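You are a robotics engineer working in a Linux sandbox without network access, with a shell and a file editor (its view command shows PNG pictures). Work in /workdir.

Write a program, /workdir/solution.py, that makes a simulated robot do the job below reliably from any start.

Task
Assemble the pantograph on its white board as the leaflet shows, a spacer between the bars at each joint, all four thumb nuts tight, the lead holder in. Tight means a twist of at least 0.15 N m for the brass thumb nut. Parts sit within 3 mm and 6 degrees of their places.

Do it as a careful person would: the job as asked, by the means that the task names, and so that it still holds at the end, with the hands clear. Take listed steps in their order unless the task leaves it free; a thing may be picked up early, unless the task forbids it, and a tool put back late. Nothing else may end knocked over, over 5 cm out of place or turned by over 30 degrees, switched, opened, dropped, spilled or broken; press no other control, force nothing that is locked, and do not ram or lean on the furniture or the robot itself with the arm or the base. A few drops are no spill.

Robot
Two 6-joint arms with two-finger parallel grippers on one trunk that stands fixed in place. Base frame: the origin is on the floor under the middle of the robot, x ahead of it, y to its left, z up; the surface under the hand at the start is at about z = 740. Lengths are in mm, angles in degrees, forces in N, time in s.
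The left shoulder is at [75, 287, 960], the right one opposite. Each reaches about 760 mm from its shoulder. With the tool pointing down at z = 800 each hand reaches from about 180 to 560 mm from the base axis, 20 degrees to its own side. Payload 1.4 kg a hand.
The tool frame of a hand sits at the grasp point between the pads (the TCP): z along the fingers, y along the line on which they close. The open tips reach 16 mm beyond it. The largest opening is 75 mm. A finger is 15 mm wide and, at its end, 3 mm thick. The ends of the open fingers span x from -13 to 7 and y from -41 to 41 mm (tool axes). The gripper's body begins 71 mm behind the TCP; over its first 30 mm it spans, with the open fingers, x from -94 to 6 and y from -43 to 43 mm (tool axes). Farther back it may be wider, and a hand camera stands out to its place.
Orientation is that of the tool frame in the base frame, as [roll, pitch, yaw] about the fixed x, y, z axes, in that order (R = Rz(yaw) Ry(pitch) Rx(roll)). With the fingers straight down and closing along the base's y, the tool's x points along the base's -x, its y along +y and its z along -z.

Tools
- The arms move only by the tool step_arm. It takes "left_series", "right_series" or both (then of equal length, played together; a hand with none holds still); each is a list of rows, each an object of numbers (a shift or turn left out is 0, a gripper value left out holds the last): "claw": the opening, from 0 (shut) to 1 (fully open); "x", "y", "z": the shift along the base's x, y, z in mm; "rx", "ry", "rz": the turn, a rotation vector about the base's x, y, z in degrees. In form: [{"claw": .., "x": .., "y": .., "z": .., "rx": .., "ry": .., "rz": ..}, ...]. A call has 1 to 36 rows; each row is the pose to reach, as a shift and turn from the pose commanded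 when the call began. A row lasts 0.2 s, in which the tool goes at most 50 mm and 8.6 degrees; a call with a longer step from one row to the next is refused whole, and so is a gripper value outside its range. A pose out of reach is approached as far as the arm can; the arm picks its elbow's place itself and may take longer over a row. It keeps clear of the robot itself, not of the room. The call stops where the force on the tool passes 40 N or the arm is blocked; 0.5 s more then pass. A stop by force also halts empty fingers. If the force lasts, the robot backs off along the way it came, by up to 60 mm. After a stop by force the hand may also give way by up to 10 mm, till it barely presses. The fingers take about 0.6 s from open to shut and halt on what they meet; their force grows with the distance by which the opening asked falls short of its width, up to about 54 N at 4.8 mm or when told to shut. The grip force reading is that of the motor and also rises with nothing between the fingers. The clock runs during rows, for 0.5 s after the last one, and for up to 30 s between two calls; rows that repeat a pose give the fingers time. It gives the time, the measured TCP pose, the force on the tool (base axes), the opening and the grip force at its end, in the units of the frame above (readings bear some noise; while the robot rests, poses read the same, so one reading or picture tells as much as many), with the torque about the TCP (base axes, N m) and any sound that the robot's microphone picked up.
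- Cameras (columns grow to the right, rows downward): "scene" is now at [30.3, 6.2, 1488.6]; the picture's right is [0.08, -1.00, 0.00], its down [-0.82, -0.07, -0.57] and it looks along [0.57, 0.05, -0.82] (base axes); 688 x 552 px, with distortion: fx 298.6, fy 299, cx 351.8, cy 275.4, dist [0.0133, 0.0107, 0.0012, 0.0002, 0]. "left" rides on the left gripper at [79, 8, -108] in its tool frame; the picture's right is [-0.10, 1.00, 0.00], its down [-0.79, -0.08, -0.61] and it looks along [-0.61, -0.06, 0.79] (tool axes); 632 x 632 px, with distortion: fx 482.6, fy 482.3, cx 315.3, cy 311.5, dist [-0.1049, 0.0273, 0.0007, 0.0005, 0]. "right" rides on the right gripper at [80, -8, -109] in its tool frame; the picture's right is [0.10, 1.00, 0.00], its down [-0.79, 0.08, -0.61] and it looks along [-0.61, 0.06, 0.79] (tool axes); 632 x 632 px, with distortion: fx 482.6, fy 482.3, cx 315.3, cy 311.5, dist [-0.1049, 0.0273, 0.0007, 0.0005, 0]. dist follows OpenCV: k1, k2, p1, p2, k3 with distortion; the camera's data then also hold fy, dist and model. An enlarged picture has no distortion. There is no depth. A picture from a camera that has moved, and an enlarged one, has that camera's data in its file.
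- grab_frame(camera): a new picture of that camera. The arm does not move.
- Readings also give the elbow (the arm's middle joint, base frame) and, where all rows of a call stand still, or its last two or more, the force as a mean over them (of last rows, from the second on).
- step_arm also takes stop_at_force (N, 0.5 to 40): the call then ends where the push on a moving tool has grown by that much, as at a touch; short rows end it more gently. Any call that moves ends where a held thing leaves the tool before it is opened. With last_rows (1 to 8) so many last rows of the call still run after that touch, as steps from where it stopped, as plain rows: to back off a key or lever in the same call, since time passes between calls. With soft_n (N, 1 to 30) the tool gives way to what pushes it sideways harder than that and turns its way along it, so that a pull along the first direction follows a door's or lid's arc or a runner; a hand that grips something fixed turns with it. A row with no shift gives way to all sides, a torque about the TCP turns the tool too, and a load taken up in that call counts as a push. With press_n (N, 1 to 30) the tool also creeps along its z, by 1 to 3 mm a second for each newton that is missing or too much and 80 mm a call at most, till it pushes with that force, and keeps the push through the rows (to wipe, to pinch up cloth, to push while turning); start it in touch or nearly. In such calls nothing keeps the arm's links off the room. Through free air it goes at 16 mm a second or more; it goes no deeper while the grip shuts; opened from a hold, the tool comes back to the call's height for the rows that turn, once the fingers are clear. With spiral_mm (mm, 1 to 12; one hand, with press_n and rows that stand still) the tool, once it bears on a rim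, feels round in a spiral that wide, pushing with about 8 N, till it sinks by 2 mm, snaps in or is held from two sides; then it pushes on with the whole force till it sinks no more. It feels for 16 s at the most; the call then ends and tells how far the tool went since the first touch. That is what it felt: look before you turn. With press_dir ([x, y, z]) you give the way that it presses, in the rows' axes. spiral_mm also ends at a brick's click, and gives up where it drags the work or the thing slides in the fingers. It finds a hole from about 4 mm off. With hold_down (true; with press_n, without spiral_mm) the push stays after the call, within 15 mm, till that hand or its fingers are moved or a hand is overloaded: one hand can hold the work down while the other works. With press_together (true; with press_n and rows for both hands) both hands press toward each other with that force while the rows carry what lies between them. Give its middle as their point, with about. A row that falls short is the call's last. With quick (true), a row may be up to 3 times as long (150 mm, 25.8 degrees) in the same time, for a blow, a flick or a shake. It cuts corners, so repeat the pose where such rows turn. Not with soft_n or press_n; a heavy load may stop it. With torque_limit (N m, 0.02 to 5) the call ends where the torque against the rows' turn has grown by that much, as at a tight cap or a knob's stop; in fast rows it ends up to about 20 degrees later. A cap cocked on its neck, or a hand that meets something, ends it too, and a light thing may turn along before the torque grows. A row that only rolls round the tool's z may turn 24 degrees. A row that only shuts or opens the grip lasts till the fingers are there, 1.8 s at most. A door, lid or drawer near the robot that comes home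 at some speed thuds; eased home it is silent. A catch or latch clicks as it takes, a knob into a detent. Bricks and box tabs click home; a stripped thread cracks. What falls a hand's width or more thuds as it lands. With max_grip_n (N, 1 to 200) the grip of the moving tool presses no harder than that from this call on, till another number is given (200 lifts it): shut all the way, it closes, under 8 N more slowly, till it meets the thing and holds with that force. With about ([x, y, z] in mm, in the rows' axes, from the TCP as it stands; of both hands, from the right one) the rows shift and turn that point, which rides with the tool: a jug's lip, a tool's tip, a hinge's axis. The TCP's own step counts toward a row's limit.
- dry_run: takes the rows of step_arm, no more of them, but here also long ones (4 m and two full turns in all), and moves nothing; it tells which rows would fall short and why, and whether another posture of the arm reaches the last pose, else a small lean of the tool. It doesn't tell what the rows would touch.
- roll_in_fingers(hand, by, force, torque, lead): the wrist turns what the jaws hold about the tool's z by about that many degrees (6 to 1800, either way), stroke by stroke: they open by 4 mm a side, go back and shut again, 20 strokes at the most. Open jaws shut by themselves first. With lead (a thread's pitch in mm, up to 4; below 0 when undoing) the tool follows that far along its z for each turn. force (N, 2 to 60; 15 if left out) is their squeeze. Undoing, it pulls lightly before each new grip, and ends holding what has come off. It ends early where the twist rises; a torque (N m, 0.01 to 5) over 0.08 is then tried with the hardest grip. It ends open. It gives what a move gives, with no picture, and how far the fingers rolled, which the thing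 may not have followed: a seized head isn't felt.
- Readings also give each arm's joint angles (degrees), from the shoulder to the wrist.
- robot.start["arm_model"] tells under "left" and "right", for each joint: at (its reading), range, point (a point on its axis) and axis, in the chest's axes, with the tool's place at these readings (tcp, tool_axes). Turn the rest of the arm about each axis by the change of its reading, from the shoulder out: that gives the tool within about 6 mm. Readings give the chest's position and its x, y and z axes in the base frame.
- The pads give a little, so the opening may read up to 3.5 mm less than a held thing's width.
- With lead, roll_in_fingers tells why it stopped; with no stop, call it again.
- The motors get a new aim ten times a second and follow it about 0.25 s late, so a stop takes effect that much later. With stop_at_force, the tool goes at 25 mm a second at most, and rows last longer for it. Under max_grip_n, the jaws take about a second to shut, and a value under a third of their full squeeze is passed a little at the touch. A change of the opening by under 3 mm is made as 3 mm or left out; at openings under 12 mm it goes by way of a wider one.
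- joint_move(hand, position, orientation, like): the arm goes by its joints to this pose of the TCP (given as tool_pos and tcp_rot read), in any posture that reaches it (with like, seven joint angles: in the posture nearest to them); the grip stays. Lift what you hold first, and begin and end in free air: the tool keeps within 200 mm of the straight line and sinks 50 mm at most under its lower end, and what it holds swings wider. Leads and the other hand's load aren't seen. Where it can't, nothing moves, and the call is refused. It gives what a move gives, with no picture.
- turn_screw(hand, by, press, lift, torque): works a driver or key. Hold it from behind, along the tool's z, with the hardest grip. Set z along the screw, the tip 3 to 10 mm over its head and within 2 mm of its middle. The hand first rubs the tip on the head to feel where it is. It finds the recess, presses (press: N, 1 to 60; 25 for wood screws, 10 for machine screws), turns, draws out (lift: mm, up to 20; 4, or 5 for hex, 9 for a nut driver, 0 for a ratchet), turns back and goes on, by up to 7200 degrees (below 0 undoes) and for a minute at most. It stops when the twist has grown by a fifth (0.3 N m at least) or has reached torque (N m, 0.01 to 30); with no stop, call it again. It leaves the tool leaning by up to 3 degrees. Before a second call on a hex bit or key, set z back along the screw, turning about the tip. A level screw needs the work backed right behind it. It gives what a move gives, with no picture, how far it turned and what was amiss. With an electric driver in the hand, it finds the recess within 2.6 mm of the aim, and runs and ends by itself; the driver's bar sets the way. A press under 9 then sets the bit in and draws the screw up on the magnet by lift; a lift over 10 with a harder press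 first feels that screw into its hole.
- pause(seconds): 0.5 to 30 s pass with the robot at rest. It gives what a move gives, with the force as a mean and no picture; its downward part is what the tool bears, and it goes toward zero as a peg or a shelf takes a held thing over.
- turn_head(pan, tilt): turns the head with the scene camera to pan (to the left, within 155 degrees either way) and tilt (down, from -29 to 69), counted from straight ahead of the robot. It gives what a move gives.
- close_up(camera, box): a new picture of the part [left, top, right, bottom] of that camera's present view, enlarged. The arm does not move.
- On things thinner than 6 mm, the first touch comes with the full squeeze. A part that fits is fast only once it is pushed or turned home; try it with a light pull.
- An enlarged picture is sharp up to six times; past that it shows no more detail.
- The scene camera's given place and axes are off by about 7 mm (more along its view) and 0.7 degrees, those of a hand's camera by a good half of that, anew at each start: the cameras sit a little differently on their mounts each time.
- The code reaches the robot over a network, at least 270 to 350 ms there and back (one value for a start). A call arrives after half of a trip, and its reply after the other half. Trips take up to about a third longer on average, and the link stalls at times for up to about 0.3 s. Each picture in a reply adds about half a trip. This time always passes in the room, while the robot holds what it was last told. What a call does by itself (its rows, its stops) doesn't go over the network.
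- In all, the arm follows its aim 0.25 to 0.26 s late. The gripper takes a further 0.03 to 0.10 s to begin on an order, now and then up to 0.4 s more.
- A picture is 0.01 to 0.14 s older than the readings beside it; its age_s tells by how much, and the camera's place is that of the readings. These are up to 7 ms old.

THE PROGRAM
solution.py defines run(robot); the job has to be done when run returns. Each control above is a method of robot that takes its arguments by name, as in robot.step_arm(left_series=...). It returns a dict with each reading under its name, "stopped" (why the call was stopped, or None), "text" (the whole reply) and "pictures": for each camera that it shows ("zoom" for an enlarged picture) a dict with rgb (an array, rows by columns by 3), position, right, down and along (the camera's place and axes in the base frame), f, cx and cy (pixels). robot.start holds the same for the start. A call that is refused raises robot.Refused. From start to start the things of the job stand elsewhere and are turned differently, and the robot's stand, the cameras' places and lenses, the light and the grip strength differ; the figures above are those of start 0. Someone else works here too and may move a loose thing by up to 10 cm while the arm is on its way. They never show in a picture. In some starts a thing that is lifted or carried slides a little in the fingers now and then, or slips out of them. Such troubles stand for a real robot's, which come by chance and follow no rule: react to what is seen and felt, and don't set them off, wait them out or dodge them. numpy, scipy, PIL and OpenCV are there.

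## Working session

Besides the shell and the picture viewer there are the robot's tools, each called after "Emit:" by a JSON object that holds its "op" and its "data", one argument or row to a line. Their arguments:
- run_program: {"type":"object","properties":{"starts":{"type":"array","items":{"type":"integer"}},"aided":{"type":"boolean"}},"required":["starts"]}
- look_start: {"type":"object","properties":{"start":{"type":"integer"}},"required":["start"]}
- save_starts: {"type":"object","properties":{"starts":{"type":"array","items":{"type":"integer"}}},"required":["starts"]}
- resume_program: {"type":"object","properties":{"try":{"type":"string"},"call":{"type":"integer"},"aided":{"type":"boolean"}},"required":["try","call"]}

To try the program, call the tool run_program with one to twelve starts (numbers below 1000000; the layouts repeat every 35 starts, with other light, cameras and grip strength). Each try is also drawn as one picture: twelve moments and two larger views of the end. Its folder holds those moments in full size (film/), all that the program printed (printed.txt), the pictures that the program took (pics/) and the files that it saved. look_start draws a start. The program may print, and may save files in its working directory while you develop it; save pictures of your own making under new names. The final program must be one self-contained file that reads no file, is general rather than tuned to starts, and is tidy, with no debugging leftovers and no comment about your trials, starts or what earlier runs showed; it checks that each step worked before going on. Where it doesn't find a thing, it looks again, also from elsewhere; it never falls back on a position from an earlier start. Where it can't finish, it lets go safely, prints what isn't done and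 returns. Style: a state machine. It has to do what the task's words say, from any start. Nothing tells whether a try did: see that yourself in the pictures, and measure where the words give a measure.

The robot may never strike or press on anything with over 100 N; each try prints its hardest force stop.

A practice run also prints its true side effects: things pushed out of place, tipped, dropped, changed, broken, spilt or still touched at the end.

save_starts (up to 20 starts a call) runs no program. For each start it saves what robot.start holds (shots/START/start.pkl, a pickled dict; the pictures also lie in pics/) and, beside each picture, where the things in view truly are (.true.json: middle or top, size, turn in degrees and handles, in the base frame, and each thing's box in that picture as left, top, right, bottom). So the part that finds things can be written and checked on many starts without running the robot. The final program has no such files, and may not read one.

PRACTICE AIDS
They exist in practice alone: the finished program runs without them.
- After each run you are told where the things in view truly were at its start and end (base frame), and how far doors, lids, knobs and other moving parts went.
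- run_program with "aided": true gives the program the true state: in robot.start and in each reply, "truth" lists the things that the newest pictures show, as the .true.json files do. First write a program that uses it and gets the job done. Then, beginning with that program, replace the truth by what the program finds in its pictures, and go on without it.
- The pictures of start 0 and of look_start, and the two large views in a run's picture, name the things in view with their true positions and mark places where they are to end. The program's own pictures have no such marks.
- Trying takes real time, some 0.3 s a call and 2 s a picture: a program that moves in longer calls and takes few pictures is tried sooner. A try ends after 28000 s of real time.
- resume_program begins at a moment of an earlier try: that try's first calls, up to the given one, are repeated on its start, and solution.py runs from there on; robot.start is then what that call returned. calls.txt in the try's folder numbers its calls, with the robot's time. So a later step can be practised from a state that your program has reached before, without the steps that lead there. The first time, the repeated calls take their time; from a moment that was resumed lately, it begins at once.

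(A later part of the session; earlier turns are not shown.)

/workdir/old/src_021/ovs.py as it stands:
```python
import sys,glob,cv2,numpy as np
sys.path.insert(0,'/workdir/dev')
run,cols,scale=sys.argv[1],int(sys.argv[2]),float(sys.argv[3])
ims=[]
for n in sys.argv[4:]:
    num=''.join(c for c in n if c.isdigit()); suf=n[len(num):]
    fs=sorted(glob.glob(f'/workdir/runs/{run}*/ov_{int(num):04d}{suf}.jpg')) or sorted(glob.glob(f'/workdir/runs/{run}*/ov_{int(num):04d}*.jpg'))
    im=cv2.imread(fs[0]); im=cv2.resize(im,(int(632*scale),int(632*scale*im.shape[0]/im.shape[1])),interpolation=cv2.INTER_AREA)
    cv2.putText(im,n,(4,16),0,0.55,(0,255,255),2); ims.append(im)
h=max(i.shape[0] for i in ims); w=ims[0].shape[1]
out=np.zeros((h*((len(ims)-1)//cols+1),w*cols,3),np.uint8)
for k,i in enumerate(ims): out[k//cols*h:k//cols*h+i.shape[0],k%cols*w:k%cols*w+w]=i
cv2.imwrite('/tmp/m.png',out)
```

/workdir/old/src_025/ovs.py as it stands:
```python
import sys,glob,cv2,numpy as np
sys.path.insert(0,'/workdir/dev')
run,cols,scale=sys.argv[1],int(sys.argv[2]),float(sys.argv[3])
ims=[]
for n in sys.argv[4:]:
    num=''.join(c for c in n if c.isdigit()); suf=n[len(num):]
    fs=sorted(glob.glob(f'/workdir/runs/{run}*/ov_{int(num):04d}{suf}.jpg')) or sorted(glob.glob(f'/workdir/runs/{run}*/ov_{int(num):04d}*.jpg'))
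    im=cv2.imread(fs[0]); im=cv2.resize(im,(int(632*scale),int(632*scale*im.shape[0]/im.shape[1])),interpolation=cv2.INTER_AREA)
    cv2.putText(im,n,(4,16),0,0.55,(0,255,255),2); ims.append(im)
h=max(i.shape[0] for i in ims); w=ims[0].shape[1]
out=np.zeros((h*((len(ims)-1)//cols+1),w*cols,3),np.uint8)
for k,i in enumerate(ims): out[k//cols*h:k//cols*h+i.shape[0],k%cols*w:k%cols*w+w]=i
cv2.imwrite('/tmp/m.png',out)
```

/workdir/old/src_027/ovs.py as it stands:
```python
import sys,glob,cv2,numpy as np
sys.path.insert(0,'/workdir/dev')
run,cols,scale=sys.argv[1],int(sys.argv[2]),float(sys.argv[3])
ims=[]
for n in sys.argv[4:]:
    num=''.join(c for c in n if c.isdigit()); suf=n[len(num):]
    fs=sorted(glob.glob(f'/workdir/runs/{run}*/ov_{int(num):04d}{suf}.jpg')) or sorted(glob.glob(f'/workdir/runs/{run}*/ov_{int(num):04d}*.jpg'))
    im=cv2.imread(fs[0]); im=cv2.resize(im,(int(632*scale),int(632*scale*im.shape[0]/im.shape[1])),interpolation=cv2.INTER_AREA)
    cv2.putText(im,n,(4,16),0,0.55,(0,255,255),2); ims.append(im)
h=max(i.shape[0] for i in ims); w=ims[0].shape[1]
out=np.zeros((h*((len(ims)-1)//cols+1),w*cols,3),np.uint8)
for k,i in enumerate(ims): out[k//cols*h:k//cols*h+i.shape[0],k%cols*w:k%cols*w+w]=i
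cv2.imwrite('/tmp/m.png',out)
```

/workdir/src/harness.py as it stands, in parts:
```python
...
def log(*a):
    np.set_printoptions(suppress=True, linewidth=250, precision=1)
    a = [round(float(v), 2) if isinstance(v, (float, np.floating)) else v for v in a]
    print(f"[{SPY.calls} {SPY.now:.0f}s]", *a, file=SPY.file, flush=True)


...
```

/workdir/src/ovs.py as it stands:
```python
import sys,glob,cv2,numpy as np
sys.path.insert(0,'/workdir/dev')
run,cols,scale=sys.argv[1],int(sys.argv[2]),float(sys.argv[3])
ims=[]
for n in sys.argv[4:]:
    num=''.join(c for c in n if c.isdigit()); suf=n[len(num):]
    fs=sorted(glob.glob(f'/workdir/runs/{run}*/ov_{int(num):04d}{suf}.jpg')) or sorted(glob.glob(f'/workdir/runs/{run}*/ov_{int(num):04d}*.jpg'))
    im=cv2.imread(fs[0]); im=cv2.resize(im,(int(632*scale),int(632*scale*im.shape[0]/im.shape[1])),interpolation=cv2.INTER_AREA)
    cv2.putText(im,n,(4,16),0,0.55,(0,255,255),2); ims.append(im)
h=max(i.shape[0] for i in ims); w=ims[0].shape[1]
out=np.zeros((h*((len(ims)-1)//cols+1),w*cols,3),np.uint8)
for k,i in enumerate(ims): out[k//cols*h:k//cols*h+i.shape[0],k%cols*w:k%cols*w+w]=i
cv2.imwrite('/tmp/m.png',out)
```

```bash
cd /workdir; awk '$1>=738 && $1<=748' runs/027_start97/raw.txt | cut -c1-260; awk '$1>=766 && $1<=770' runs/027_start97/raw.txt | cut -c1-260;  awk '$1>=814 && $1<=818' runs/027_start97/raw.txt | cut -c1-260; echo; awk '$1>=552 && $1<=558' runs/027_start90/raw.txt | cut -c1-260; sed -n 985,1020p runs/027_start97/log.txt | cut -c1-200
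```

```text
738 1447.6 step_arm {'left_series': 21, 'quick': True} [478.8, 153.9, 801.8] [-179.4, -0.1, -100.2] [2.0, -1.0, 0.3] [0.01, 0.02, 0.01] 23.4 53.5
739 1452.0 step_arm {'left_series': 18, 'torque_limit': 0.18, 'quick': True} [483.8, 153.3, 801.3] [180.0, -0.4, 64.6] [0.7, -0.8, 7.1] [-0.13, -0.04, 0.01] 23.4 54.1
740 1457.5 step_arm {'left_series': 21, 'quick': True} [478.8, 155.7, 801.5] [-179.4, 0.0, -100.1] [0.4, -0.2, 0.7] [0.03, 0.0, 0.0] 23.4 53.7
741 1462.0 step_arm {'left_series': 18, 'torque_limit': 0.18, 'quick': True} [483.1, 151.2, 800.5] [179.8, -0.5, 64.5] [-4.4, 0.5, 4.1] [-0.02, -0.03, 0.04] 23.4 53.9
742 1467.8 step_arm {'left_series': 21, 'quick': True} [478.7, 155.5, 801.2] [-179.7, -0.1, -100.2] [0.6, -0.4, 0.5] [-0.02, 0.0, -0.01] 23.8 54.3
743 1478.7 step_arm {'left_series': 28, 'torque_limit': 0.18, 'quick': False} [482.6, 153.0, 800.4] [179.4, -0.4, 65.1] [1.6, -2.0, 5.6] [-0.08, -0.16, 0.1] 23.7 54.0
744 1484.3 step_arm {'left_series': 21, 'quick': True} [480.1, 170.2, 798.0] [-179.9, 3.6, -99.8] [0.8, 5.9, 1.5] [-0.01, 0.0, 0.01] 0.0 41.5
745 1485.7 step_arm {'left_series': 2} [480.1, 170.2, 798.0] [-179.9, 3.7, -99.8] [0.4, 5.7, 0.8] [0.0, -0.03, -0.03] 0.0 41.6
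746 1486.9 step_arm {'left_series': 1} [480.1, 165.3, 798.2] [-179.5, 2.9, -99.6] [2.3, 3.8, -1.3] [0.04, -0.01, -0.01] 12.0 0.0
747 1492.4 step_arm {'left_series': 23} [170.9, 522.6, 974.5] [178.4, 10.7, -120.1] [0.9, 1.6, 0.3] [0.02, 0.01, 0.0] 12.0 0.0
748 1492.4 grab_frame {'camera': 'scene'}
766 1528.8 grab_frame {'camera': 'left'}
767 1531.4 step_arm {'left_series': 3} [481.9, 151.6, 803.4] [-179.8, 0.5, 159.5] [3.8, -1.2, 0.3] [0.01, 0.04, -0.01] 38.6 0.1
768 1535.2 step_arm {'left_series': 14, 'quick': True} [480.3, 156.9, 799.8] [-178.8, 1.3, -101.2] [4.9, 0.9, -0.5] [0.05, 0.09, -0.28] 26.6 54.0
769 1536.5 step_arm {'left_series': 2} [480.1, 157.0, 799.5] [-178.9, 1.4, -101.2] [3.8, 0.4, -0.8] [0.07, 0.03, -0.22] 26.4 54.1
770 1537.8 step_arm {'left_series': 1} [478.0, 153.6, 800.1] [-179.2, 0.5, -100.6] [1.2, 0.2, -1.7] [0.05, -0.05, -0.02] 38.4 0.0
814 1628.8 grab_frame {'camera': 'left'}
815 1631.3 step_arm {'left_series': 3} [481.3, 146.6, 804.0] [-179.7, 0.4, 158.8] [-0.2, -0.8, 1.4] [0.0, 0.02, 0.04] 38.6 0.0
816 1635.1 step_arm {'left_series': 14, 'quick': True} [476.6, 146.8, 801.2] [-179.5, -0.1, -101.5] [-0.8, -0.1, 0.4] [-0.04, 0.03, 0.03] 23.7 53.7
817 1637.9 step_arm {'left_series': 28, 'torque_limit': 0.18, 'quick': False} [476.1, 146.1, 801.0] [-179.4, -0.7, -120.8] [4.0, -1.0, 2.4] [0.12, 0.06, -0.06] 23.7 54.1
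818 1641.3 step_arm {'left_series': 11, 'quick': True} [479.2, 146.7, 802.1] [-179.7, 1.0, 175.1] [-3.4, 1.0, 1.3] [0.03, -0.03, 0.02] 23.4 54.0

552 1158.1 step_arm {'left_series': 21, 'quick': True} [459.3, 110.0, 801.9] [-178.3, 1.8, -109.7] [1.1, -1.6, -0.1] [0.0, -0.01, -0.02] 23.4 49.7
553 1162.5 step_arm {'left_series': 18, 'torque_limit': 0.18, 'quick': True} [455.9, 109.4, 803.2] [177.8, -2.2, 59.0] [-0.6, 1.0, 4.0] [-0.09, -0.07, 0.03] 23.4 49.9
554 1167.9 step_arm {'left_series': 21, 'quick': True} [460.3, 110.8, 801.7] [-178.2, 1.7, -109.8] [1.5, -1.4, 0.7] [0.02, 0.01, 0.0] 23.4 50.5
555 1174.3 step_arm {'left_series': 28, 'torque_limit': 0.18, 'quick': False} [455.0, 109.0, 803.3] [177.7, -2.1, 58.9] [-1.3, 0.7, 4.7] [-0.11, 0.04, 0.11] 23.4 49.8
556 1179.5 step_arm {'left_series': 21, 'quick': True} [461.8, 113.4, 799.6] [-177.9, 2.7, -111.0] [-0.5, 1.2, 0.3] [-0.04, 0.04, -0.41] 26.6 50.7
557 1180.7 step_arm {'left_series': 2} [461.8, 113.5, 799.7] [-177.9, 2.7, -111.2] [0.0, 0.8, -0.3] [-0.03, -0.02, -0.42] 26.3 50.5
558 1181.9 step_arm {'left_series': 1} [460.9, 113.2, 799.8] [-177.9, 2.1, -110.3] [1.7, -1.1, -0.3] [0.03, -0.01, -0.01] 38.2 0.2
[718 1358s]     search 1.0 0.91 [-0.1  0.7  1.1 -0.  -0.1  0. ]
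[718 1358s] mounted thumb nut [-0.1  0.7  1.1 -0.  -0.1  0. ] 0.91 298 truth [577.0, 106.0, 790.0] tilt 0 yaw -80.0 d [-96.6  52.1   7.6] mytilt 0.1
[718 1358s] == CHOOSE real 3016 cpu 193
[718 1358s] == REACH_NUT real 3016 cpu 193
[718 1358s] TIGHTEN thumb nut on the left joint left 50 0.0 22.85
[720 1362s]     search 1.0 0.81 [0.9 0.8 0.1 0.  0.  0.2]
[720 1362s] board [0.9 0.8 0.1 0.  0.  0.2] 0.81 1651
[721 1365s] == RUN_DOWN real 3024 cpu 194
[723 1373s]   stroke 195.4 False F[0.6, -0.8, 3.6] T[-0.05, -0.01, 0.05] gap 23.7 [ 0.3  1.7  1.6  0.5 -0.   0.7]
[725 1383s]   stroke 390.5 False F[-3.4, 1.5, 4.0] T[-0.06, -0.01, 0.07] gap 23.7 [ 1.   0.2  1.5  0.4 -0.1  0.7]
[727 1393s]   stroke 585.9 False F[3.8, -1.7, 4.2] T[-0.03, 0.02, 0.05] gap 23.5 [ 0.6  0.6  0.9  0.2 -0.4  0.5]
[729 1402s]   stroke 781.2 False F[1.0, -0.3, 5.4] T[-0.08, -0.03, 0.05] gap 23.5 [ 0.7  0.5  1.   0.5 -0.2  0.7]
[731 1412s]   stroke 976.7 False F[3.1, -1.3, 3.1] T[0.02, -0.07, 0.0] gap 23.7 [ 0.7  0.9  1.   0.4 -0.3  0.4]
[733 1422s]   stroke 1172.21 False F[2.9, -1.8, 4.4] T[-0.1, -0.02, 0.04] gap 23.5 [ 0.3  0.5  1.5  0.5 -0.3  0.4]
[735 1432s]   stroke 1367.51 False F[1.5, -1.1, 7.0] T[-0.13, -0.01, 0.03] gap 23.4 [ 0.5  1.8  1.6  0.3 -0.3  0.6]
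[737 1442s]   stroke 1563.01 False F[0.9, -1.3, 6.9] T[-0.07, -0.03, 0.07] gap 23.7 [ 0.2  0.9  1.2  0.4 -0.1  0.6]
[739 1452s]   stroke 1758.2 False F[0.7, -0.8, 7.1] T[-0.13, -0.04, 0.01] gap 23.4 [0.9 1.9 0.9 0.5 0.2 0.8]
[741 1462s]   stroke 1953.6 False F[-4.4, 0.5, 4.1] T[-0.02, -0.03, 0.04] gap 23.4 [ 0.2 -0.2  0.6  0.5 -0.   0.6]
[743 1479s]   stroke 2148.3 False F[1.6, -2.0, 5.6] T[-0.08, -0.16, 0.1] gap 23.7 [-0.3  1.6  1.   0.3 -0.3  1.2]
[744 1484s] TROUBLE RUN_DOWN the fingers missed the nut
[744 1484s] == RECOVER real 3394 cpu 195
[746 1487s] == SURVEY real 3407 cpu 195
[749 1492s] board 0.68 2240 [-0.9 -0.8  0.   0.  -0.  -0. ]
[750 1492s] mat 0.99 726 [-1.3 -1.3  0.   0.   0.   0. ]
[751 1492s] mat 0.98 450 [-1.5 -0.6 -0.   0.   0.  -0.1]
[752 1492s]   merit lead holder False 0.75
[752 1492s]   merit thumb nut False 0.93
[752 1492s]   merit thumb nut False 0.93
[752 1492s] == CHOOSE real 3424 cpu 197
[752 1492s] == REACH_NUT real 3424 cpu 197
[752 1492s] TIGHTEN thumb nut on the left joint left 50 0.0 22.83
[754 1503s]     search 1.0 0.59 [-0.  -0.3  0.   0.  -0.   0. ]
[754 1503s]     search 0.6 0.73 [ 1.7 -1.1  1.6  1.1 -0.1  0. ]
[754 1503s] board [-0.  -0.3  0.   0.  -0.   0. ] 0.59 1755
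[755 1506s] == RUN_DOWN real 3436 cpu 199
[756 1510s] TROUBLE RUN_DOWN the fingers missed the nut
```

```bash
cd /workdir; cat src/kinds.py src/parts.py
```

```text
# ---------------------------------------------------------------- the gripper and the kinds of parts

FINGER_NEAR, FINGER_FAR, FINGER_TIP, FULL_OPENING = 5.5, -4.5, 16.0, 75.0
FINGER_SLICES = ((FINGER_TIP, FINGER_FAR, 2.6), (-10.3, -27.0, 7.3), (-35.0, -52.0, 16.5), (-54.0, -96.0, 26.0))
PITCHES = (-32, -24, -12, 0, 10, 20, 28, 35, 40, 44, 48, 52)
ROUND, SQUARE, ANY_LEAN = range(0, 360, 20), range(0, 360, 90), (0, -90, 90)
PLAY, NUT_WIDTH, PADS = 12.0, 25.0, 11 * EZ


@functools.lru_cache
def finger_solids(gap):
    """Both fingers, slice by slice from their tips, and the body that they ride on."""
    shape = Shape()
    for slices, side in itertools.product(zip(FINGER_SLICES, FINGER_SLICES[1:]), (1, -1)):
        shape.hull([[x, side * (gap / 2 + y), z] for z, far, thick in slices for x in (FINGER_NEAR, far) for y in (0, thick)])
    half = max(gap / 2 + 27, 46)
    return shape.block([-97, -half, -92], [7, half, -54])


@functools.lru_cache
def gripper_points(gap):
    """Points on the wrist, on the body with the camera, and on the fingertips, each with the reach it stands for."""
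    solids = finger_solids(gap).solids
    wrist = Shape().block([-96, -30, -150], [-14, 30, -92]).block([-125, -50, -275], [0, 50, -145])
    camera = Shape().block([0, -14, -127], [80, 14, -111])
    camera.hull([[x, y, z] for x, z in ((70, -115), (88, -101), (102, -119), (84, -133)) for y in (-21, 21)])
    groups = (wrist.solids, 22.0, 15), (solids[2:] + camera.solids, 8.0, 5), (solids[:2], 3.0, 1)
    return [(np.concatenate([solid.skin(spacing) for solid in group]), reach) for group, spacing, reach in groups]


def finger_outline(gap):
    """The edges of the fingertips as the hand's own camera sees them."""
    shape = Shape()
    for side in (1, -1):
        points = [[FINGER_NEAR, side * (gap / 2 + y), z] for z, y in ((13.7, 3.0), (-10.3, 7.3), (-19.3, 10.7))]
        tip = [[FINGER_NEAR, side * (gap / 2 + y), 15.95] for y in (1.55, 2.05)]
        for a, b in [*zip(points, points[1:]), *[tip] * 8]:
            shape.line(a, b, EX)
    return shape


@dataclass(eq=False)
class Grasp:
    """A way to hold a part: the tool's pose in its frame, and its width between the fingers.

    The fingers may come askew by an angle about the vertical; the part then turns as they shut.
    """
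    tool: np.ndarray
    width: float
    cost: float
    skew: float = 0.0

    def at(self, T):
        """The tool's pose to take a part that lies at a pose."""
        return skewed(T @ self.tool, self.skew)


def skewed(tools, angle):
    return twist(pose(p=apply(tools, PADS)), stack(0, 0, 0, 0, 0, angle)) @ tools


def grasps(width, anchor, rolls, leans=(0,), depth=5.0, floor=-np.inf, cost=0.0):
    """Grasps with an anchor point a depth up between the fingertips; from above, these stay over a floor."""
    found = []
    for roll, lean, pitch in itertools.product(rolls, leans, PITCHES):
        R = tool_rot(roll, lean + pitch)
        T = pose(R, anchor - R @ [0.5, 0, FINGER_TIP - depth])
        lowest = apply(T, stack([FINGER_NEAR, FINGER_FAR], 0, FINGER_TIP))[:, 2].min()
        found.append(Grasp(raised(T, 0.0 if lean else max(0.0, floor - lowest)), width, cost))
    return found


def end_grasps(length, cost):
    """Grasps of a lying block by its foot and its tip."""
    middle, holds = stack(0, 0, length / 2), grasps(length, np.zeros(3), (0, 180), cost=cost)
    return [replace(hold, tool=pose(turn(2, roll) @ turn(0, 90), middle) @ hold.tool) for roll in SQUARE for hold in holds]


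def attitudes(yaws, tilts, rolls=(0,)):
    yaw, lean, roll = combinations(yaws, tilts, rolls).T
    return turn(2, yaw) @ turn(1, lean) @ turn(2, roll)


@dataclass(eq=False)
class Kind:
    """A kind of part.

    Its colour is the least and greatest brightness and the redness and blueness, as logarithms against
    the mats' grey, of the block between the two corners. It rests level or leans in the given attitudes,
    and looks the same after each of so many turns about its z.
    """
    name: str
    shape: Shape
    colour: tuple
    corners: tuple
    turns: int
    level: np.ndarray
    leaning: np.ndarray
    candidates: list = field(repr=False)

    def __post_init__(self):
        self.centre, self.size = np.mean(self.corners, 0), np.ptp(self.corners, axis=0)
        self.core = self.centre + self.size * grid((0.3, 0.1), (0.3, 0.3), (0.3, 0.3))
        self.reach = np.abs(self.shape.skin - self.centre).max(0)
        self.span = 2 * norm(self.shape.skin - self.centre).max()
        self.long = self.size[0] > 100
        self.ends = stack([-1, 1], 0, 0) * max(self.reach[0] - 12, 0)
        leans = np.unique(np.round(tilt(self.level)))
        self.rests = attitudes([0], leans, range(0, 360, 90 if self.turns > 2 else 360))

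    def grasps(self):
        """Those candidates in which the gripper touches the part only with its pads."""
        def clear(grasp):
            points = np.concatenate([points for points, _ in gripper_points(grasp.width + 2)[1:]])
            return all(solid.depth(apply(grasp.tool, points)).min() > 0.5 for solid in self.shape.solids)
        return list(filter(clear, self.candidates))

    def likeness(self, rgb, grey):
        """Between 0 and 1: how well each pixel fits its colour."""
        darkest, brightest, red, blue = self.colour
        level = np.log((rgb + 8.0) / (grey + 8.0))
        tint = np.hypot(level[..., 0] - level[..., 1] - red, level[..., 2] - level[..., 1] - blue)
        shade = level.max(-1) - np.clip(level.max(-1), darkest, brightest)
        return np.exp(-0.5 * (tint / (0.09 + 0.22 * math.hypot(red, blue))) ** 2 - 0.5 * (shade / 0.12) ** 2).astype(np.float32)


def block_kind(name, shape, colour, height, neck):
    level = np.r_[attitudes(range(0, 90, 10), [0]), attitudes(range(0, 360, 10), [90])]
    leaning = attitudes(range(0, 360, 15), (26, 42, 58, 72), (0, 22, 45, 68))
    by_block = grasps(20, stack(0, 0, height - 6), SQUARE, ANY_LEAN, floor=9.0, cost=0.1)
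    by_ends = end_grasps(shape.skin[:, 2].max(), cost=1.5)
    return Kind(name, shape, colour, ([-10, -10, 0], [10, 10, height]), 4, level, leaning, by_block + neck + by_ends)


def pivot_kind(name, colour):
    by_stud = grasps(6, stack(0, 0, 31), ROUND, depth=8.0) + grasps(6, stack(0, 0, 40), ROUND, (-90, 90), cost=0.5)
    return block_kind(name, pivot_shape(), colour, 18, by_stud)


def bar_kind(name, colour, half, turns, eyelets):
    places = np.arange(-4, 5) * (half - 22) / 4
    holds = [grasps(22, stack(x, 0, 3), (0, 180), floor=floor, cost=cost + (x / 110) ** 2)
             for x in places for floor, cost in ((-3.0, 0.0), (0.6, 0.3))]
    level = attitudes(np.arange(0, 360 / turns, 2.5), [0])
    return Kind(name, bar_shape(half, eyelets), colour, ([-half, -11, 4], [half, 11, 6]), turns, level, level[:0], sum(holds, []))


def eyelets(*places):
    return [(x * LINK, 3.3, 5.5) for x in places]


BLACK = pivot_kind("black pivot", (-3.0, -0.7, 0.0, 0.02))
RED = pivot_kind("red tracer pivot", (-1.3, 0.4, 0.95, -0.06))
GREEN = block_kind("green pencil socket", socket_shape(), (-1.5, -0.2, -0.5, -0.35), 28,
                   grasps(14, stack(0, 0, 35), ROUND, floor=29.5, cost=0.1))
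BROWN = bar_kind("long brown bar", (-1.4, -0.35, 0.29, -0.2), 121.7, 2, eyelets(-1, -1 / 3, 0, 1 / 3, 1))
BLUE = bar_kind("long blue bar", (-1.0, 0.3, -0.4, 0.45), 121.7, 1, eyelets(-1, -1 / 3, 0, 1 / 3) + [(LINK, 7.3, 9.5)])
PALE = bar_kind("short pale bar", (-0.5, 0.5, 0.2, -0.35), 67.4, 2, eyelets(-0.5, 0.5))
SPACER = Kind("spacer", spacer_shape(), (0.1, 1.0, 0.0, -0.02), ([-10, -10, 2], [10, 10, 4]), 18,
              attitudes([0], [0]), attitudes(range(0, 360, 30), (15, 32, 50, 70)),
              grasps(20, stack(0, 0, 2), ROUND, depth=6.5, floor=-5.0) + grasps(20, stack(0, 0, 2), ROUND, floor=0.4, cost=0.4))
NUT = Kind("thumb nut", nut_shape(), (-0.8, 0.6, 0.2, -0.74), ([-12, -12, 4], [12, 12, 13]), 18,
           np.r_[attitudes([0], (0, 180)), attitudes(range(0, 360, 15), [90])], attitudes(range(0, 360, 30), (22, 45, 135, 158)),
           grasps(NUT_WIDTH, stack(0, 0, 8.5), ROUND, (0, -90, 90, 180), floor=3.0))
HOLDER = Kind("lead holder", holder_shape(), (-0.9, 0.4, 0.67, -0.6), ([-6, -6, 62], [6, 6, 100]), 18,
              attitudes(range(0, 360, 5), [90]), attitudes(range(0, 360, 6), (72, 82, 98, 108)),
              grasps(12, stack(0, 0, 72), ROUND, ANY_LEAN, cost=0.2) + grasps(12, stack(0, 0, 72), ROUND, depth=9.0))


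@dataclass(eq=False)
class Goal:
    """A place on the board. A part engages a depth above its seat and is let go a drop above it, after a press that deep."""
    kind: Kind
    name: str
    seat: np.ndarray
    depth: float
    drop: float = 0.0
    press: float = 2.0


def in_pocket(kind, spot):
    return Goal(kind, f"{kind.name} in the {spot} pocket", flat(*SPOTS[spot], -POCKET_DEPTH), POCKET_DEPTH)


def between(kind, a, b, height):
    ends = np.array([SPOTS[a], SPOTS[b]])
    seat = flat(*ends.mean(0), height, heading(ends[1] - ends[0]))
    return Goal(kind, f"{kind.name} from {a} to {b}", seat, STUD_TIP - height)


def on_stud(kind, spot, height, drop):
    return Goal(kind, f"{kind.name} on the {spot} joint", flat(*SPOTS[spot], height), STUD_TIP - height, drop)


JOINTS = ("top", "left", "right", "tracer")
STEPS = (
    [in_pocket(GREEN, "pencil"), in_pocket(RED, "tracer"), *(in_pocket(BLACK, spot) for spot in JOINTS[:3])],
    [between(BROWN, "anchor", "top", 12.0), between(PALE, "tracer", "right", 12.0)],
    [on_stud(SPACER, spot, 18.0, 8.0) for spot in JOINTS],
    [between(PALE, "left", "tracer", 22.0), between(BLUE, "top", "pencil", 22.0)],
    [on_stud(NUT, spot, 28.0, 6.0) for spot in JOINTS],
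    [Goal(HOLDER, "lead holder in the socket", flat(*SPOTS["pencil"], SLEEVE_TIP - 38), 38.0, press=8.0)])
GOALS = sum(STEPS, [])
KINDS = (BLUE, BROWN, PALE, HOLDER, GREEN, RED, NUT, BLACK, SPACER)
# ---------------------------------------------------------------- the kit

TABLE, MAT_TOP, BOARD_TOP = 740.0, 749.0, 756.0
SPOTS = {"anchor": (-83, 122), "tracer": (-83, 0), "pencil": (-83, -122), "left": (7, 61), "right": (7, -61), "top": (97, 0)}
POCKETS = ("tracer", "pencil", "left", "right", "top")
LINK = math.dist(SPOTS["left"], SPOTS["top"])
POCKET_DEPTH, STUD_TIP, SLEEVE_TIP = 6.0, 41.0, 35.0


def board_shape():
    """The board's edges, its pockets and its anchor pin; the origin is in the middle of its top."""
    shape = Shape().box([-125, -148, -16], [125, 148, 0], foot=False)
    shape.solids = []
    for spot, out in itertools.product(POCKETS, (EX, EY, -EX, -EY)):
        centre, along = stack(*SPOTS[spot], 0), np.cross(EZ, out)
        shape.line(centre + out * 11.4 - along * 10, centre + out * 11.4 + along * 10)
        for depth, half in ((1.0, 8.0), (POCKET_DEPTH, 5.5)):
            middle = centre + out * 10.4 - EZ * depth
            shape.line(middle - along * half, middle + along * half, EZ, -out, mode=CONCAVE)
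    at = SPOTS["anchor"]
    shape.ring(14, 2, at=at).ring(9, 12, at=at).rod(9, 5, 12, at).rod(3, 14, 28, at).ring(2, 30, at=at)
    return shape.drum(14, 0, 2, at).drum(9, 2, 12, at).drum(3, 12, 30, at)


def slab_shape():
    """The bulk of the board, with a slight rise on each pocket so that nothing is laid there."""
    shape = Shape().block([-125, -148, -16], [125, 148, 0])
    for x, y in map(SPOTS.get, POCKETS):
        shape.block([x - 12, y - 12, -1], [x + 12, y + 12, 0.3])
    return shape


def mat_shape():
    return Shape().box([-150, -130, -9], [150, 130, 0], foot=False)


def rack_shape():
    return Shape().box([-44, -116, 0], [-36, 116, 12], foot=False).box([36, -116, 0], [44, 116, 12], foot=False)


def stands_shape():
    """The holder's stand and the spacers' pedestals on the mat of small parts."""
    shape = Shape().box([102.5, -35, 0], [132.5, -5, 41], foot=False)
    for y in (90, 35, -20, -75):
        shape.drum(6.5, 0, 8, (-25, y))
    return shape


def leaflet_shape():
    """The leaflet, leaning back from its lower edge at the origin."""
    corners = np.array([[0, -210, 8], [0, 210, 8], [150, 210, 268], [150, -210, 268]])
    shape = Shape().hull(np.r_[corners, corners * [1, 1, 0]])
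    for a, b in zip(corners, np.roll(corners, 1, 0)):
        shape.line(a, b, -EX)
    return shape


def pivot_shape():
    shape = Shape().box([-10, -10, 0], [10, 10, 18], 0.9).ring(3, 18, mode=CONCAVE)
    return shape.rod(3, 19, 45.5).ring(2, 47).drum(3, 18, 47)


def socket_shape():
    shape = Shape().box([-10, -10, 0], [10, 10, 28], 0.3).ring(7, 28, mode=CONCAVE)
    return shape.rod(7, 28.5, 39).ring(6, 41).drum(7, 28, 41)


def spacer_shape():
    shape = Shape().ring(10, 4).ring(10, 0, up=-1).ring(3.3, 4, out=0).ring(3.3, 0, up=-1, out=0)
    return shape.rod(10, 0.5, 3.5).drum(10, 0, 4)


def nut_shape():
    shape = Shape().ring(12.3, 13).ring(12.3, 4, up=-1).ring(3.3, 13, out=0).ring(3.3, 0, up=-1, out=0)
    return shape.ring(7, 0, up=-1, out=0).rod(12.3, 4.5, 12.5).drum(12.3, 4, 13).drum(7, 0, 4)


def bar_shape(half, eyelets):
    """A bar along x; an eyelet is its place and its inner and outer radius."""
    shape = Shape().box([-half, -11, 0], [half, 11, 6], 0.3)
    for x, inner, outer in eyelets:
        shape.ring(inner, 6, out=0, at=(x, 0)).ring(outer, 6, out=0, at=(x, 0))
    return shape


def holder_shape():
    shape = Shape().rod(4, 8, 37).rod(6, 39, 97).ring(6, 38, up=-1).ring(6, 62, up=0).ring(4.2, 100)
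    return shape.drum(1, 0, 6).drum(4, 6, 38).drum(6, 38, 100)


BOARD, SLAB, MAT, RACK, STANDS, LEAFLET = (
    board_shape(), slab_shape(), mat_shape(), rack_shape(), stands_shape(), leaflet_shape())
PLATFORM = Body(Shape().block([-100, -425, TABLE], [172, 425, 900]), pose())
HOLDER_IN_STAND = flat(117.5, -20, 4)
```

```bash
cd /workdir; ls runs/027_start97 | grep "ov_07[1-6]" | tr '\n' ' '; python3 src/ovs.py 027_start97 2 1.0 718 720 754 766
```

```text
ov_0710.jpg ov_0712.jpg ov_0718.jpg ov_0720.jpg ov_0752s33.jpg ov_0752s42.jpg ov_0752s83.jpg ov_0752s86.jpg ov_0754.jpg ov_0764s33.jpg ov_0764s42.jpg ov_0764s83.jpg ov_0764s86.jpg ov_0766.jpg 
```

View /tmp/m.png

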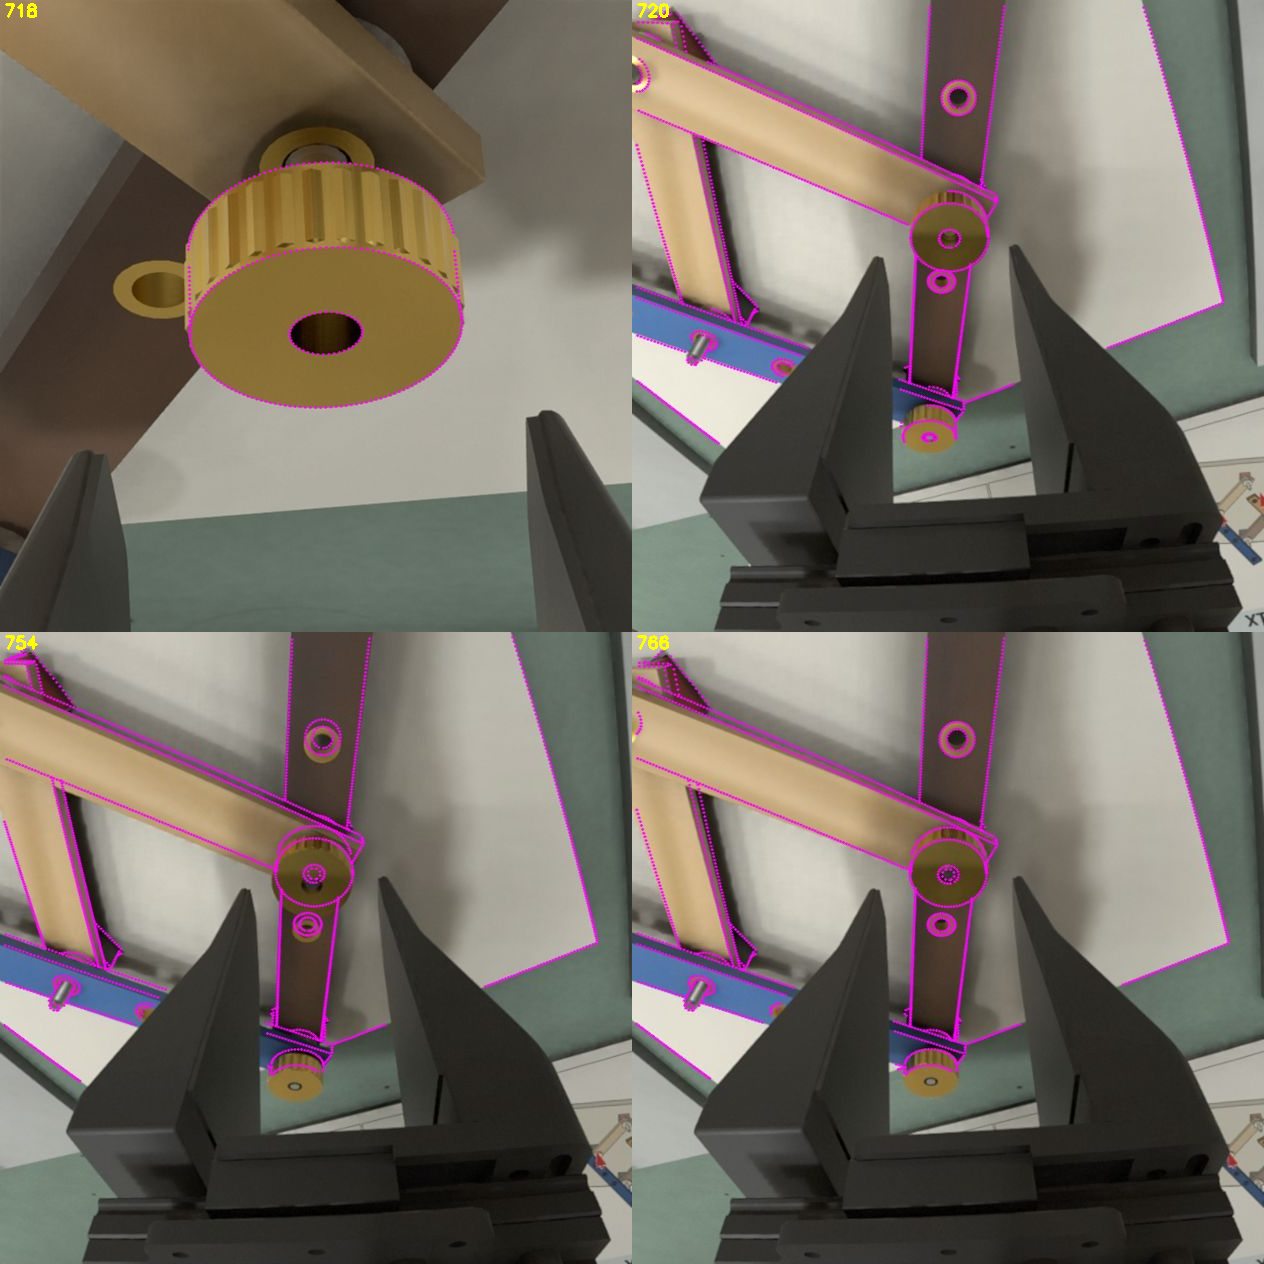

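```bash
cd /workdir; cat > src/st_nut.py <<'EOF'
import re,glob,sys,ast
import numpy as np
for d in sorted(glob.glob(f'/workdir/runs/{sys.argv[1]}_*')):
    raw={}
    for l in open(d+'/raw.txt'):
        m=re.match(r"(\d+) ([\d.]+) step_arm (\{.*?\}) (\[.*?\]) (\[.*?\]) (\[.*?\]) (\[.*?\]) ([\d.-]+) ([\d.-]+)",l)
        if m: raw[int(m[1])]=[ast.literal_eval(x) for x in m.groups()[2:]]
    out=[]
    for l in open(d+'/log.txt'):
        m=re.match(r"\[(\d+) \d+s\] TIGHTEN thumb nut on the (\w+) joint (\w+) (\d+) ([\d.]+)",l)
        if m: out.append(f"\n   {m[2]:6s} {m[3][0]} n{m[4]} p{float(m[5]):.0f}:"); prev=0
        m=re.match(r"\[(\d+) \d+s\]   stroke ([\d.-]+) (\w+)",l)
        if m:
            n=int(m[1]); g=raw[n-1]
            if float(m[2])>2050: out.append(f"({g[5]},{g[4][2]:+.2f},z{g[1][2]:.1f}) {float(m[2]):.0f}{m[3][0]}")
        m=re.match(r"\[(\d+) \d+s\] TROUBLE RUN",l)
        if m: g=raw[int(m[1])]; out.append(f"({g[5]},{g[4][2]:+.2f},z{g[1][2]:.1f}) MISS")
    print(d[-7:],*out)
EOF
python3 src/st_nut.py 027
```

```text
start70 
   top    l n19 p48: (23.4,-0.03,z815.4) 2075F (23.8,-0.02,z815.0) 2146F (23.4,+0.01,z815.8) 2188T (23.8,+0.00,z814.6) 2198T (23.4,-0.05,z816.0) 2199T 
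   left   l n30 p20: (23.4,+0.01,z807.9) 2076F (23.4,+0.00,z809.0) 2189T (23.4,-0.03,z808.2) 2200T (23.8,-0.02,z808.9) 2202T 
   right  l n26 p35: (23.4,-0.02,z811.7) 2089F (23.4,+0.03,z812.6) 2188F (23.8,+0.01,z811.6) 2190T (23.4,+0.03,z811.7) 2204T (23.4,-0.01,z813.3) 2205T 
   tracer l n51 p0: (23.4,+0.00,z805.6) 2191T (23.4,-0.01,z804.3) 2203T (23.4,-0.06,z803.8) 2205T
start74 
   top    l n17 p48: (23.6,+0.01,z800.0) 2102F (23.3,-0.03,z800.2) 2166F (23.4,+0.00,z800.6) 2192T (23.8,-0.01,z799.1) 2204T (23.4,+0.00,z801.0) 2205T 
   left   l n30 p28: (23.4,+0.00,z801.1) 2076F (23.6,+0.02,z800.7) 2189T (23.4,+0.00,z801.7) 2198T (23.6,-0.04,z802.3) 2199T 
   right  r n21 p44: (23.3,+0.00,z819.2) 2072F (23.3,-0.03,z819.1) 2152F (23.8,-0.05,z819.1) 2191T (23.4,+0.02,z818.3) 2204T (23.4,-0.02,z818.1) 2206T 
   tracer l n47 p10: (23.8,+0.01,z802.4) 2190T (23.6,-0.01,z803.2) 2202T (23.4,+0.00,z803.1) 2203T
start76 
   top    l n24 p28: (23.5,-0.02,z801.0) 2107F (23.5,+0.00,z800.6) 2192T (23.5,-0.01,z799.7) 2204T (23.5,-0.02,z799.9) 2205T 
   left   l n51 p0: (23.5,+0.04,z801.0) 2190T (23.7,+0.02,z802.2) 2202T (23.5,-0.06,z801.8) 2203T 
   right  r n34 p20: (23.5,-0.01,z804.6) 2105F (23.7,+0.01,z805.0) 2194T (23.7,-0.02,z802.2) 2206T (23.5,+0.04,z801.7) 2207T 
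   tracer r n50 p10: (23.7,+0.00,z803.5) 2153F (23.5,+0.01,z804.5) 2187T (23.5,+0.06,z803.7) 2199T (23.5,-0.02,z802.2) 2200T
start78 
   top    l n26 p28: (23.2,-0.02,z803.7) 2087F (23.6,-0.01,z803.2) 2186F (23.8,-0.03,z802.3) 2194T (23.6,+0.05,z796.1) 2226F (23.6,-0.04,z797.5) 2226T (23.6,+0.07,z797.1) 2227T 
   left   l n47 p10: (23.6,+0.00,z801.8) 2198T (23.6,+0.01,z801.2) 2207T (23.6,-0.02,z801.0) 2209T 
   right  r n53 p10: (23.4,-0.02,z809.2) 2076F (23.6,+0.00,z808.0) 2184T (23.4,+0.02,z806.4) 2196T (23.6,-0.04,z807.0) 2198T 
   tracer r n49 p10: (23.4,+0.00,z808.7) 2107F (23.6,-0.01,z808.5) 2196T (23.6,-0.01,z809.1) 2207T (23.6,-0.04,z809.1) 2208T
start79 
   top    r n13 p52: (23.8,-0.03,z806.2) 2094F (23.4,+0.03,z806.7) 2142F (23.4,-0.02,z804.8) 2189F (23.4,-0.01,z805.4) 2196T (23.4,+0.01,z801.6) 2213T (23.4,-0.03,z803.8) 2214T 
   left   l n23 p35: (23.8,+0.02,z801.8) 2101F (23.8,-0.03,z801.1) 2182T (23.8,+0.02,z798.0) 2193T (23.4,-0.07,z799.4) 2194T 
   right  r n25 p35: (23.8,+0.03,z806.2) 2097F (23.4,+0.02,z804.4) 2191T (23.4,+0.02,z803.6) 2204T (23.8,+0.02,z802.7) 2205T 
   tracer r n35 p20: (23.4,+0.00,z804.4) 2167F (23.4,-0.03,z804.2) 2188T (23.8,+0.00,z802.7) 2201T (23.4,+0.00,z803.9) 2201T
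start83 
   top    l n19 p44: (23.8,+0.00,z807.9) 2074F (23.4,-0.04,z807.9) 2145F (23.6,+0.02,z806.9) 2185T (23.4,+0.01,z806.9) 2195T (23.6,-0.04,z808.0) 2196T 
   left   l n35 p20: (23.8,+0.00,z803.6) 2165F (23.8,-0.02,z803.3) 2187T (23.6,-0.01,z804.8) 2200T (23.4,-0.01,z804.7) 2201T 
   right  l n25 p28: (23.4,-0.01,z806.5) 2101F (23.6,-0.02,z806.1) 2196T (23.8,-0.02,z806.4) 2207T (23.6,+0.00,z807.0) 2208T 
   tracer l n50 p0: (23.8,-0.01,z803.4) 2150F (23.4,-0.03,z802.9) 2190T (23.4,+0.09,z803.3) 2208T (23.4,-0.10,z801.9) 2209T
start84 
   top    l n35 p20: (23.4,-0.02,z806.7) 2172F (23.4,-0.03,z806.2) 2209T (23.6,+0.01,z806.9) 2220T (23.4,-0.02,z808.7) 2221T 
   left   l n49 p0: (23.4,-0.01,z801.4) 2105F (23.6,-0.02,z800.7) 2192T (23.6,-0.01,z801.2) 2210T (23.4,-0.05,z801.7) 2211T 
   right  l n52 p0: (23.8,+0.01,z803.5) 2191T (23.4,-0.01,z803.0) 2202T (23.4,-0.05,z803.2) 2203T 
   tracer l n53 p12: (23.4,+0.03,z800.9) 2076F (23.4,-0.03,z800.7) 2185T (23.4,-0.02,z800.1) 2200T (23.6,-0.04,z800.1) 2201T
start85 
   top    r n22 p44: (23.7,-0.03,z813.4) 2085F (23.4,+0.02,z813.6) 2168F (23.4,-0.02,z812.8) 2192T (23.4,+0.05,z810.3) 2209T (23.7,+0.03,z812.7) 2209T 
   left   l n51 p10: (23.7,-0.05,z802.8) 2190F (23.7,+0.00,z802.6) 2199T (23.7,+0.06,z803.5) 2216T (23.4,-0.02,z803.8) 2217T 
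   right  r n48 p10: (23.7,+0.02,z804.9) 2061F (23.7,-0.01,z805.0) 2203T (23.7,+0.00,z804.1) 2216T (23.4,-0.03,z803.8) 2217T 
   tracer r n50 p0: (23.7,+0.01,z805.5) 2150F (23.7,-0.04,z803.1) 2198T (23.4,+0.01,z801.7) 2212T (23.4,-0.04,z803.5) 2213T
start86 
   top    r n18 p44: (23.5,-0.01,z813.7) 2094F (23.7,+0.00,z813.3) 2162F (23.2,+0.01,z813.5) 2190T (23.2,-0.01,z815.6) 2202T (23.7,-0.04,z814.0) 2203T 
   left   l n36 p20: (23.7,-0.01,z803.9) 2090F (23.7,-0.02,z804.5) 2197T (23.7,-0.01,z806.1) 2205T (23.2,-0.08,z807.4) 2207T 
   right  r n38 p20: (23.7,+0.00,z807.7) 2067F (23.2,-0.03,z807.2) 2197T (23.7,+0.01,z808.1) 2207T (23.7,-0.03,z810.0) 2208T 
   tracer r n47 p10: (23.5,-0.02,z806.9) 2187T (23.5,-0.04,z807.9) 2204T (23.7,-0.04,z806.5) 2205T
start88 
   top    l n19 p44: (23.8,+0.00,z803.2) 2075F (23.5,-0.02,z803.6) 2147F (23.5,+0.01,z802.7) 2194T (23.5,-0.02,z801.9) 2204T (23.8,-0.03,z802.5) 2205T 
   left   l n52 p10: (23.5,-0.01,z802.2) 2200T (23.5,-0.01,z802.0) 2212T (23.5,+0.02,z801.9) 2213T 
   right  r n25 p35: (23.2,-0.01,z801.3) 2097F (23.5,+0.02,z801.4) 2189T (23.5,-0.02,z799.0) 2200T (23.8,-0.08,z799.0) 2201T 
   tracer l n48 p10: (23.5,-0.05,z803.4) 2061F (23.5,-0.01,z802.5) 2191T (23.8,-0.06,z802.8) 2204T (23.5,-0.03,z802.1) 2205T
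start90 
   top    l n29 p28: (23.4,-0.02,z810.2) 2115F (23.8,+0.00,z810.7) 2190T (23.8,+0.03,z809.1) 2201T (23.8,-0.01,z810.2) 2202T 
   left   l n49 p0: (23.4,+0.00,z801.7) 2106F (26.6,-0.41,z799.6) MISS 
   left   l n49 p0: (23.4,-0.01,z800.8) 2179T (23.4,+0.05,z802.0) 2209F (23.4,-0.04,z802.5) 2211T (23.4,-0.04,z802.6) 2212T 
   right  r n48 p10: (23.4,+0.00,z807.9) 2065F (23.4,-0.02,z806.7) 2198T (23.4,+0.01,z804.2) 2209T (23.8,-0.03,z804.6) 2210T 
   tracer r n52 p0: (23.4,-0.03,z806.1) 2193T (23.4,-0.02,z805.5) 2204T (23.4,+0.01,z804.8) 2205T
start97 
   top    l n27 p28: (23.5,+0.02,z808.8) 2068F (23.4,+0.03,z808.9) 2171F (23.7,+0.00,z808.9) 2198T (23.7,+0.06,z805.1) 2212T (23.5,-0.03,z805.2) 2213T 
   left   l n50 p0: (23.8,-0.01,z801.2) 2148F (0.0,+0.01,z798.0) MISS 
   left   l n50 p0: (27.2,-0.44,z798.7) MISS 
   left   l n50 p0: (26.6,-0.28,z799.8) MISS 
   left   l n50 p0: (0.0,+0.01,z798.3) MISS 
   left   l n50 p0: (0.0,+0.03,z798.3) MISS 
   left   l n50 p0: (26.6,-0.23,z798.4) MISS 
   left   l n50 p0: (23.7,+0.03,z801.2) 2168T (23.4,+0.02,z802.1) 2180T (23.4,-0.04,z801.3) 2181T 
   right  l n52 p10: (23.5,+0.03,z803.1) 2198T (23.8,-0.01,z804.2) 2207T (23.5,-0.03,z805.7) 2209T 
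   tracer r n49 p10: (23.4,-0.04,z811.9) 2107F (23.7,-0.01,z810.7) 2187T (23.7,-0.07,z808.7) 2199T (23.7,-0.06,z807.4) 2200T
```

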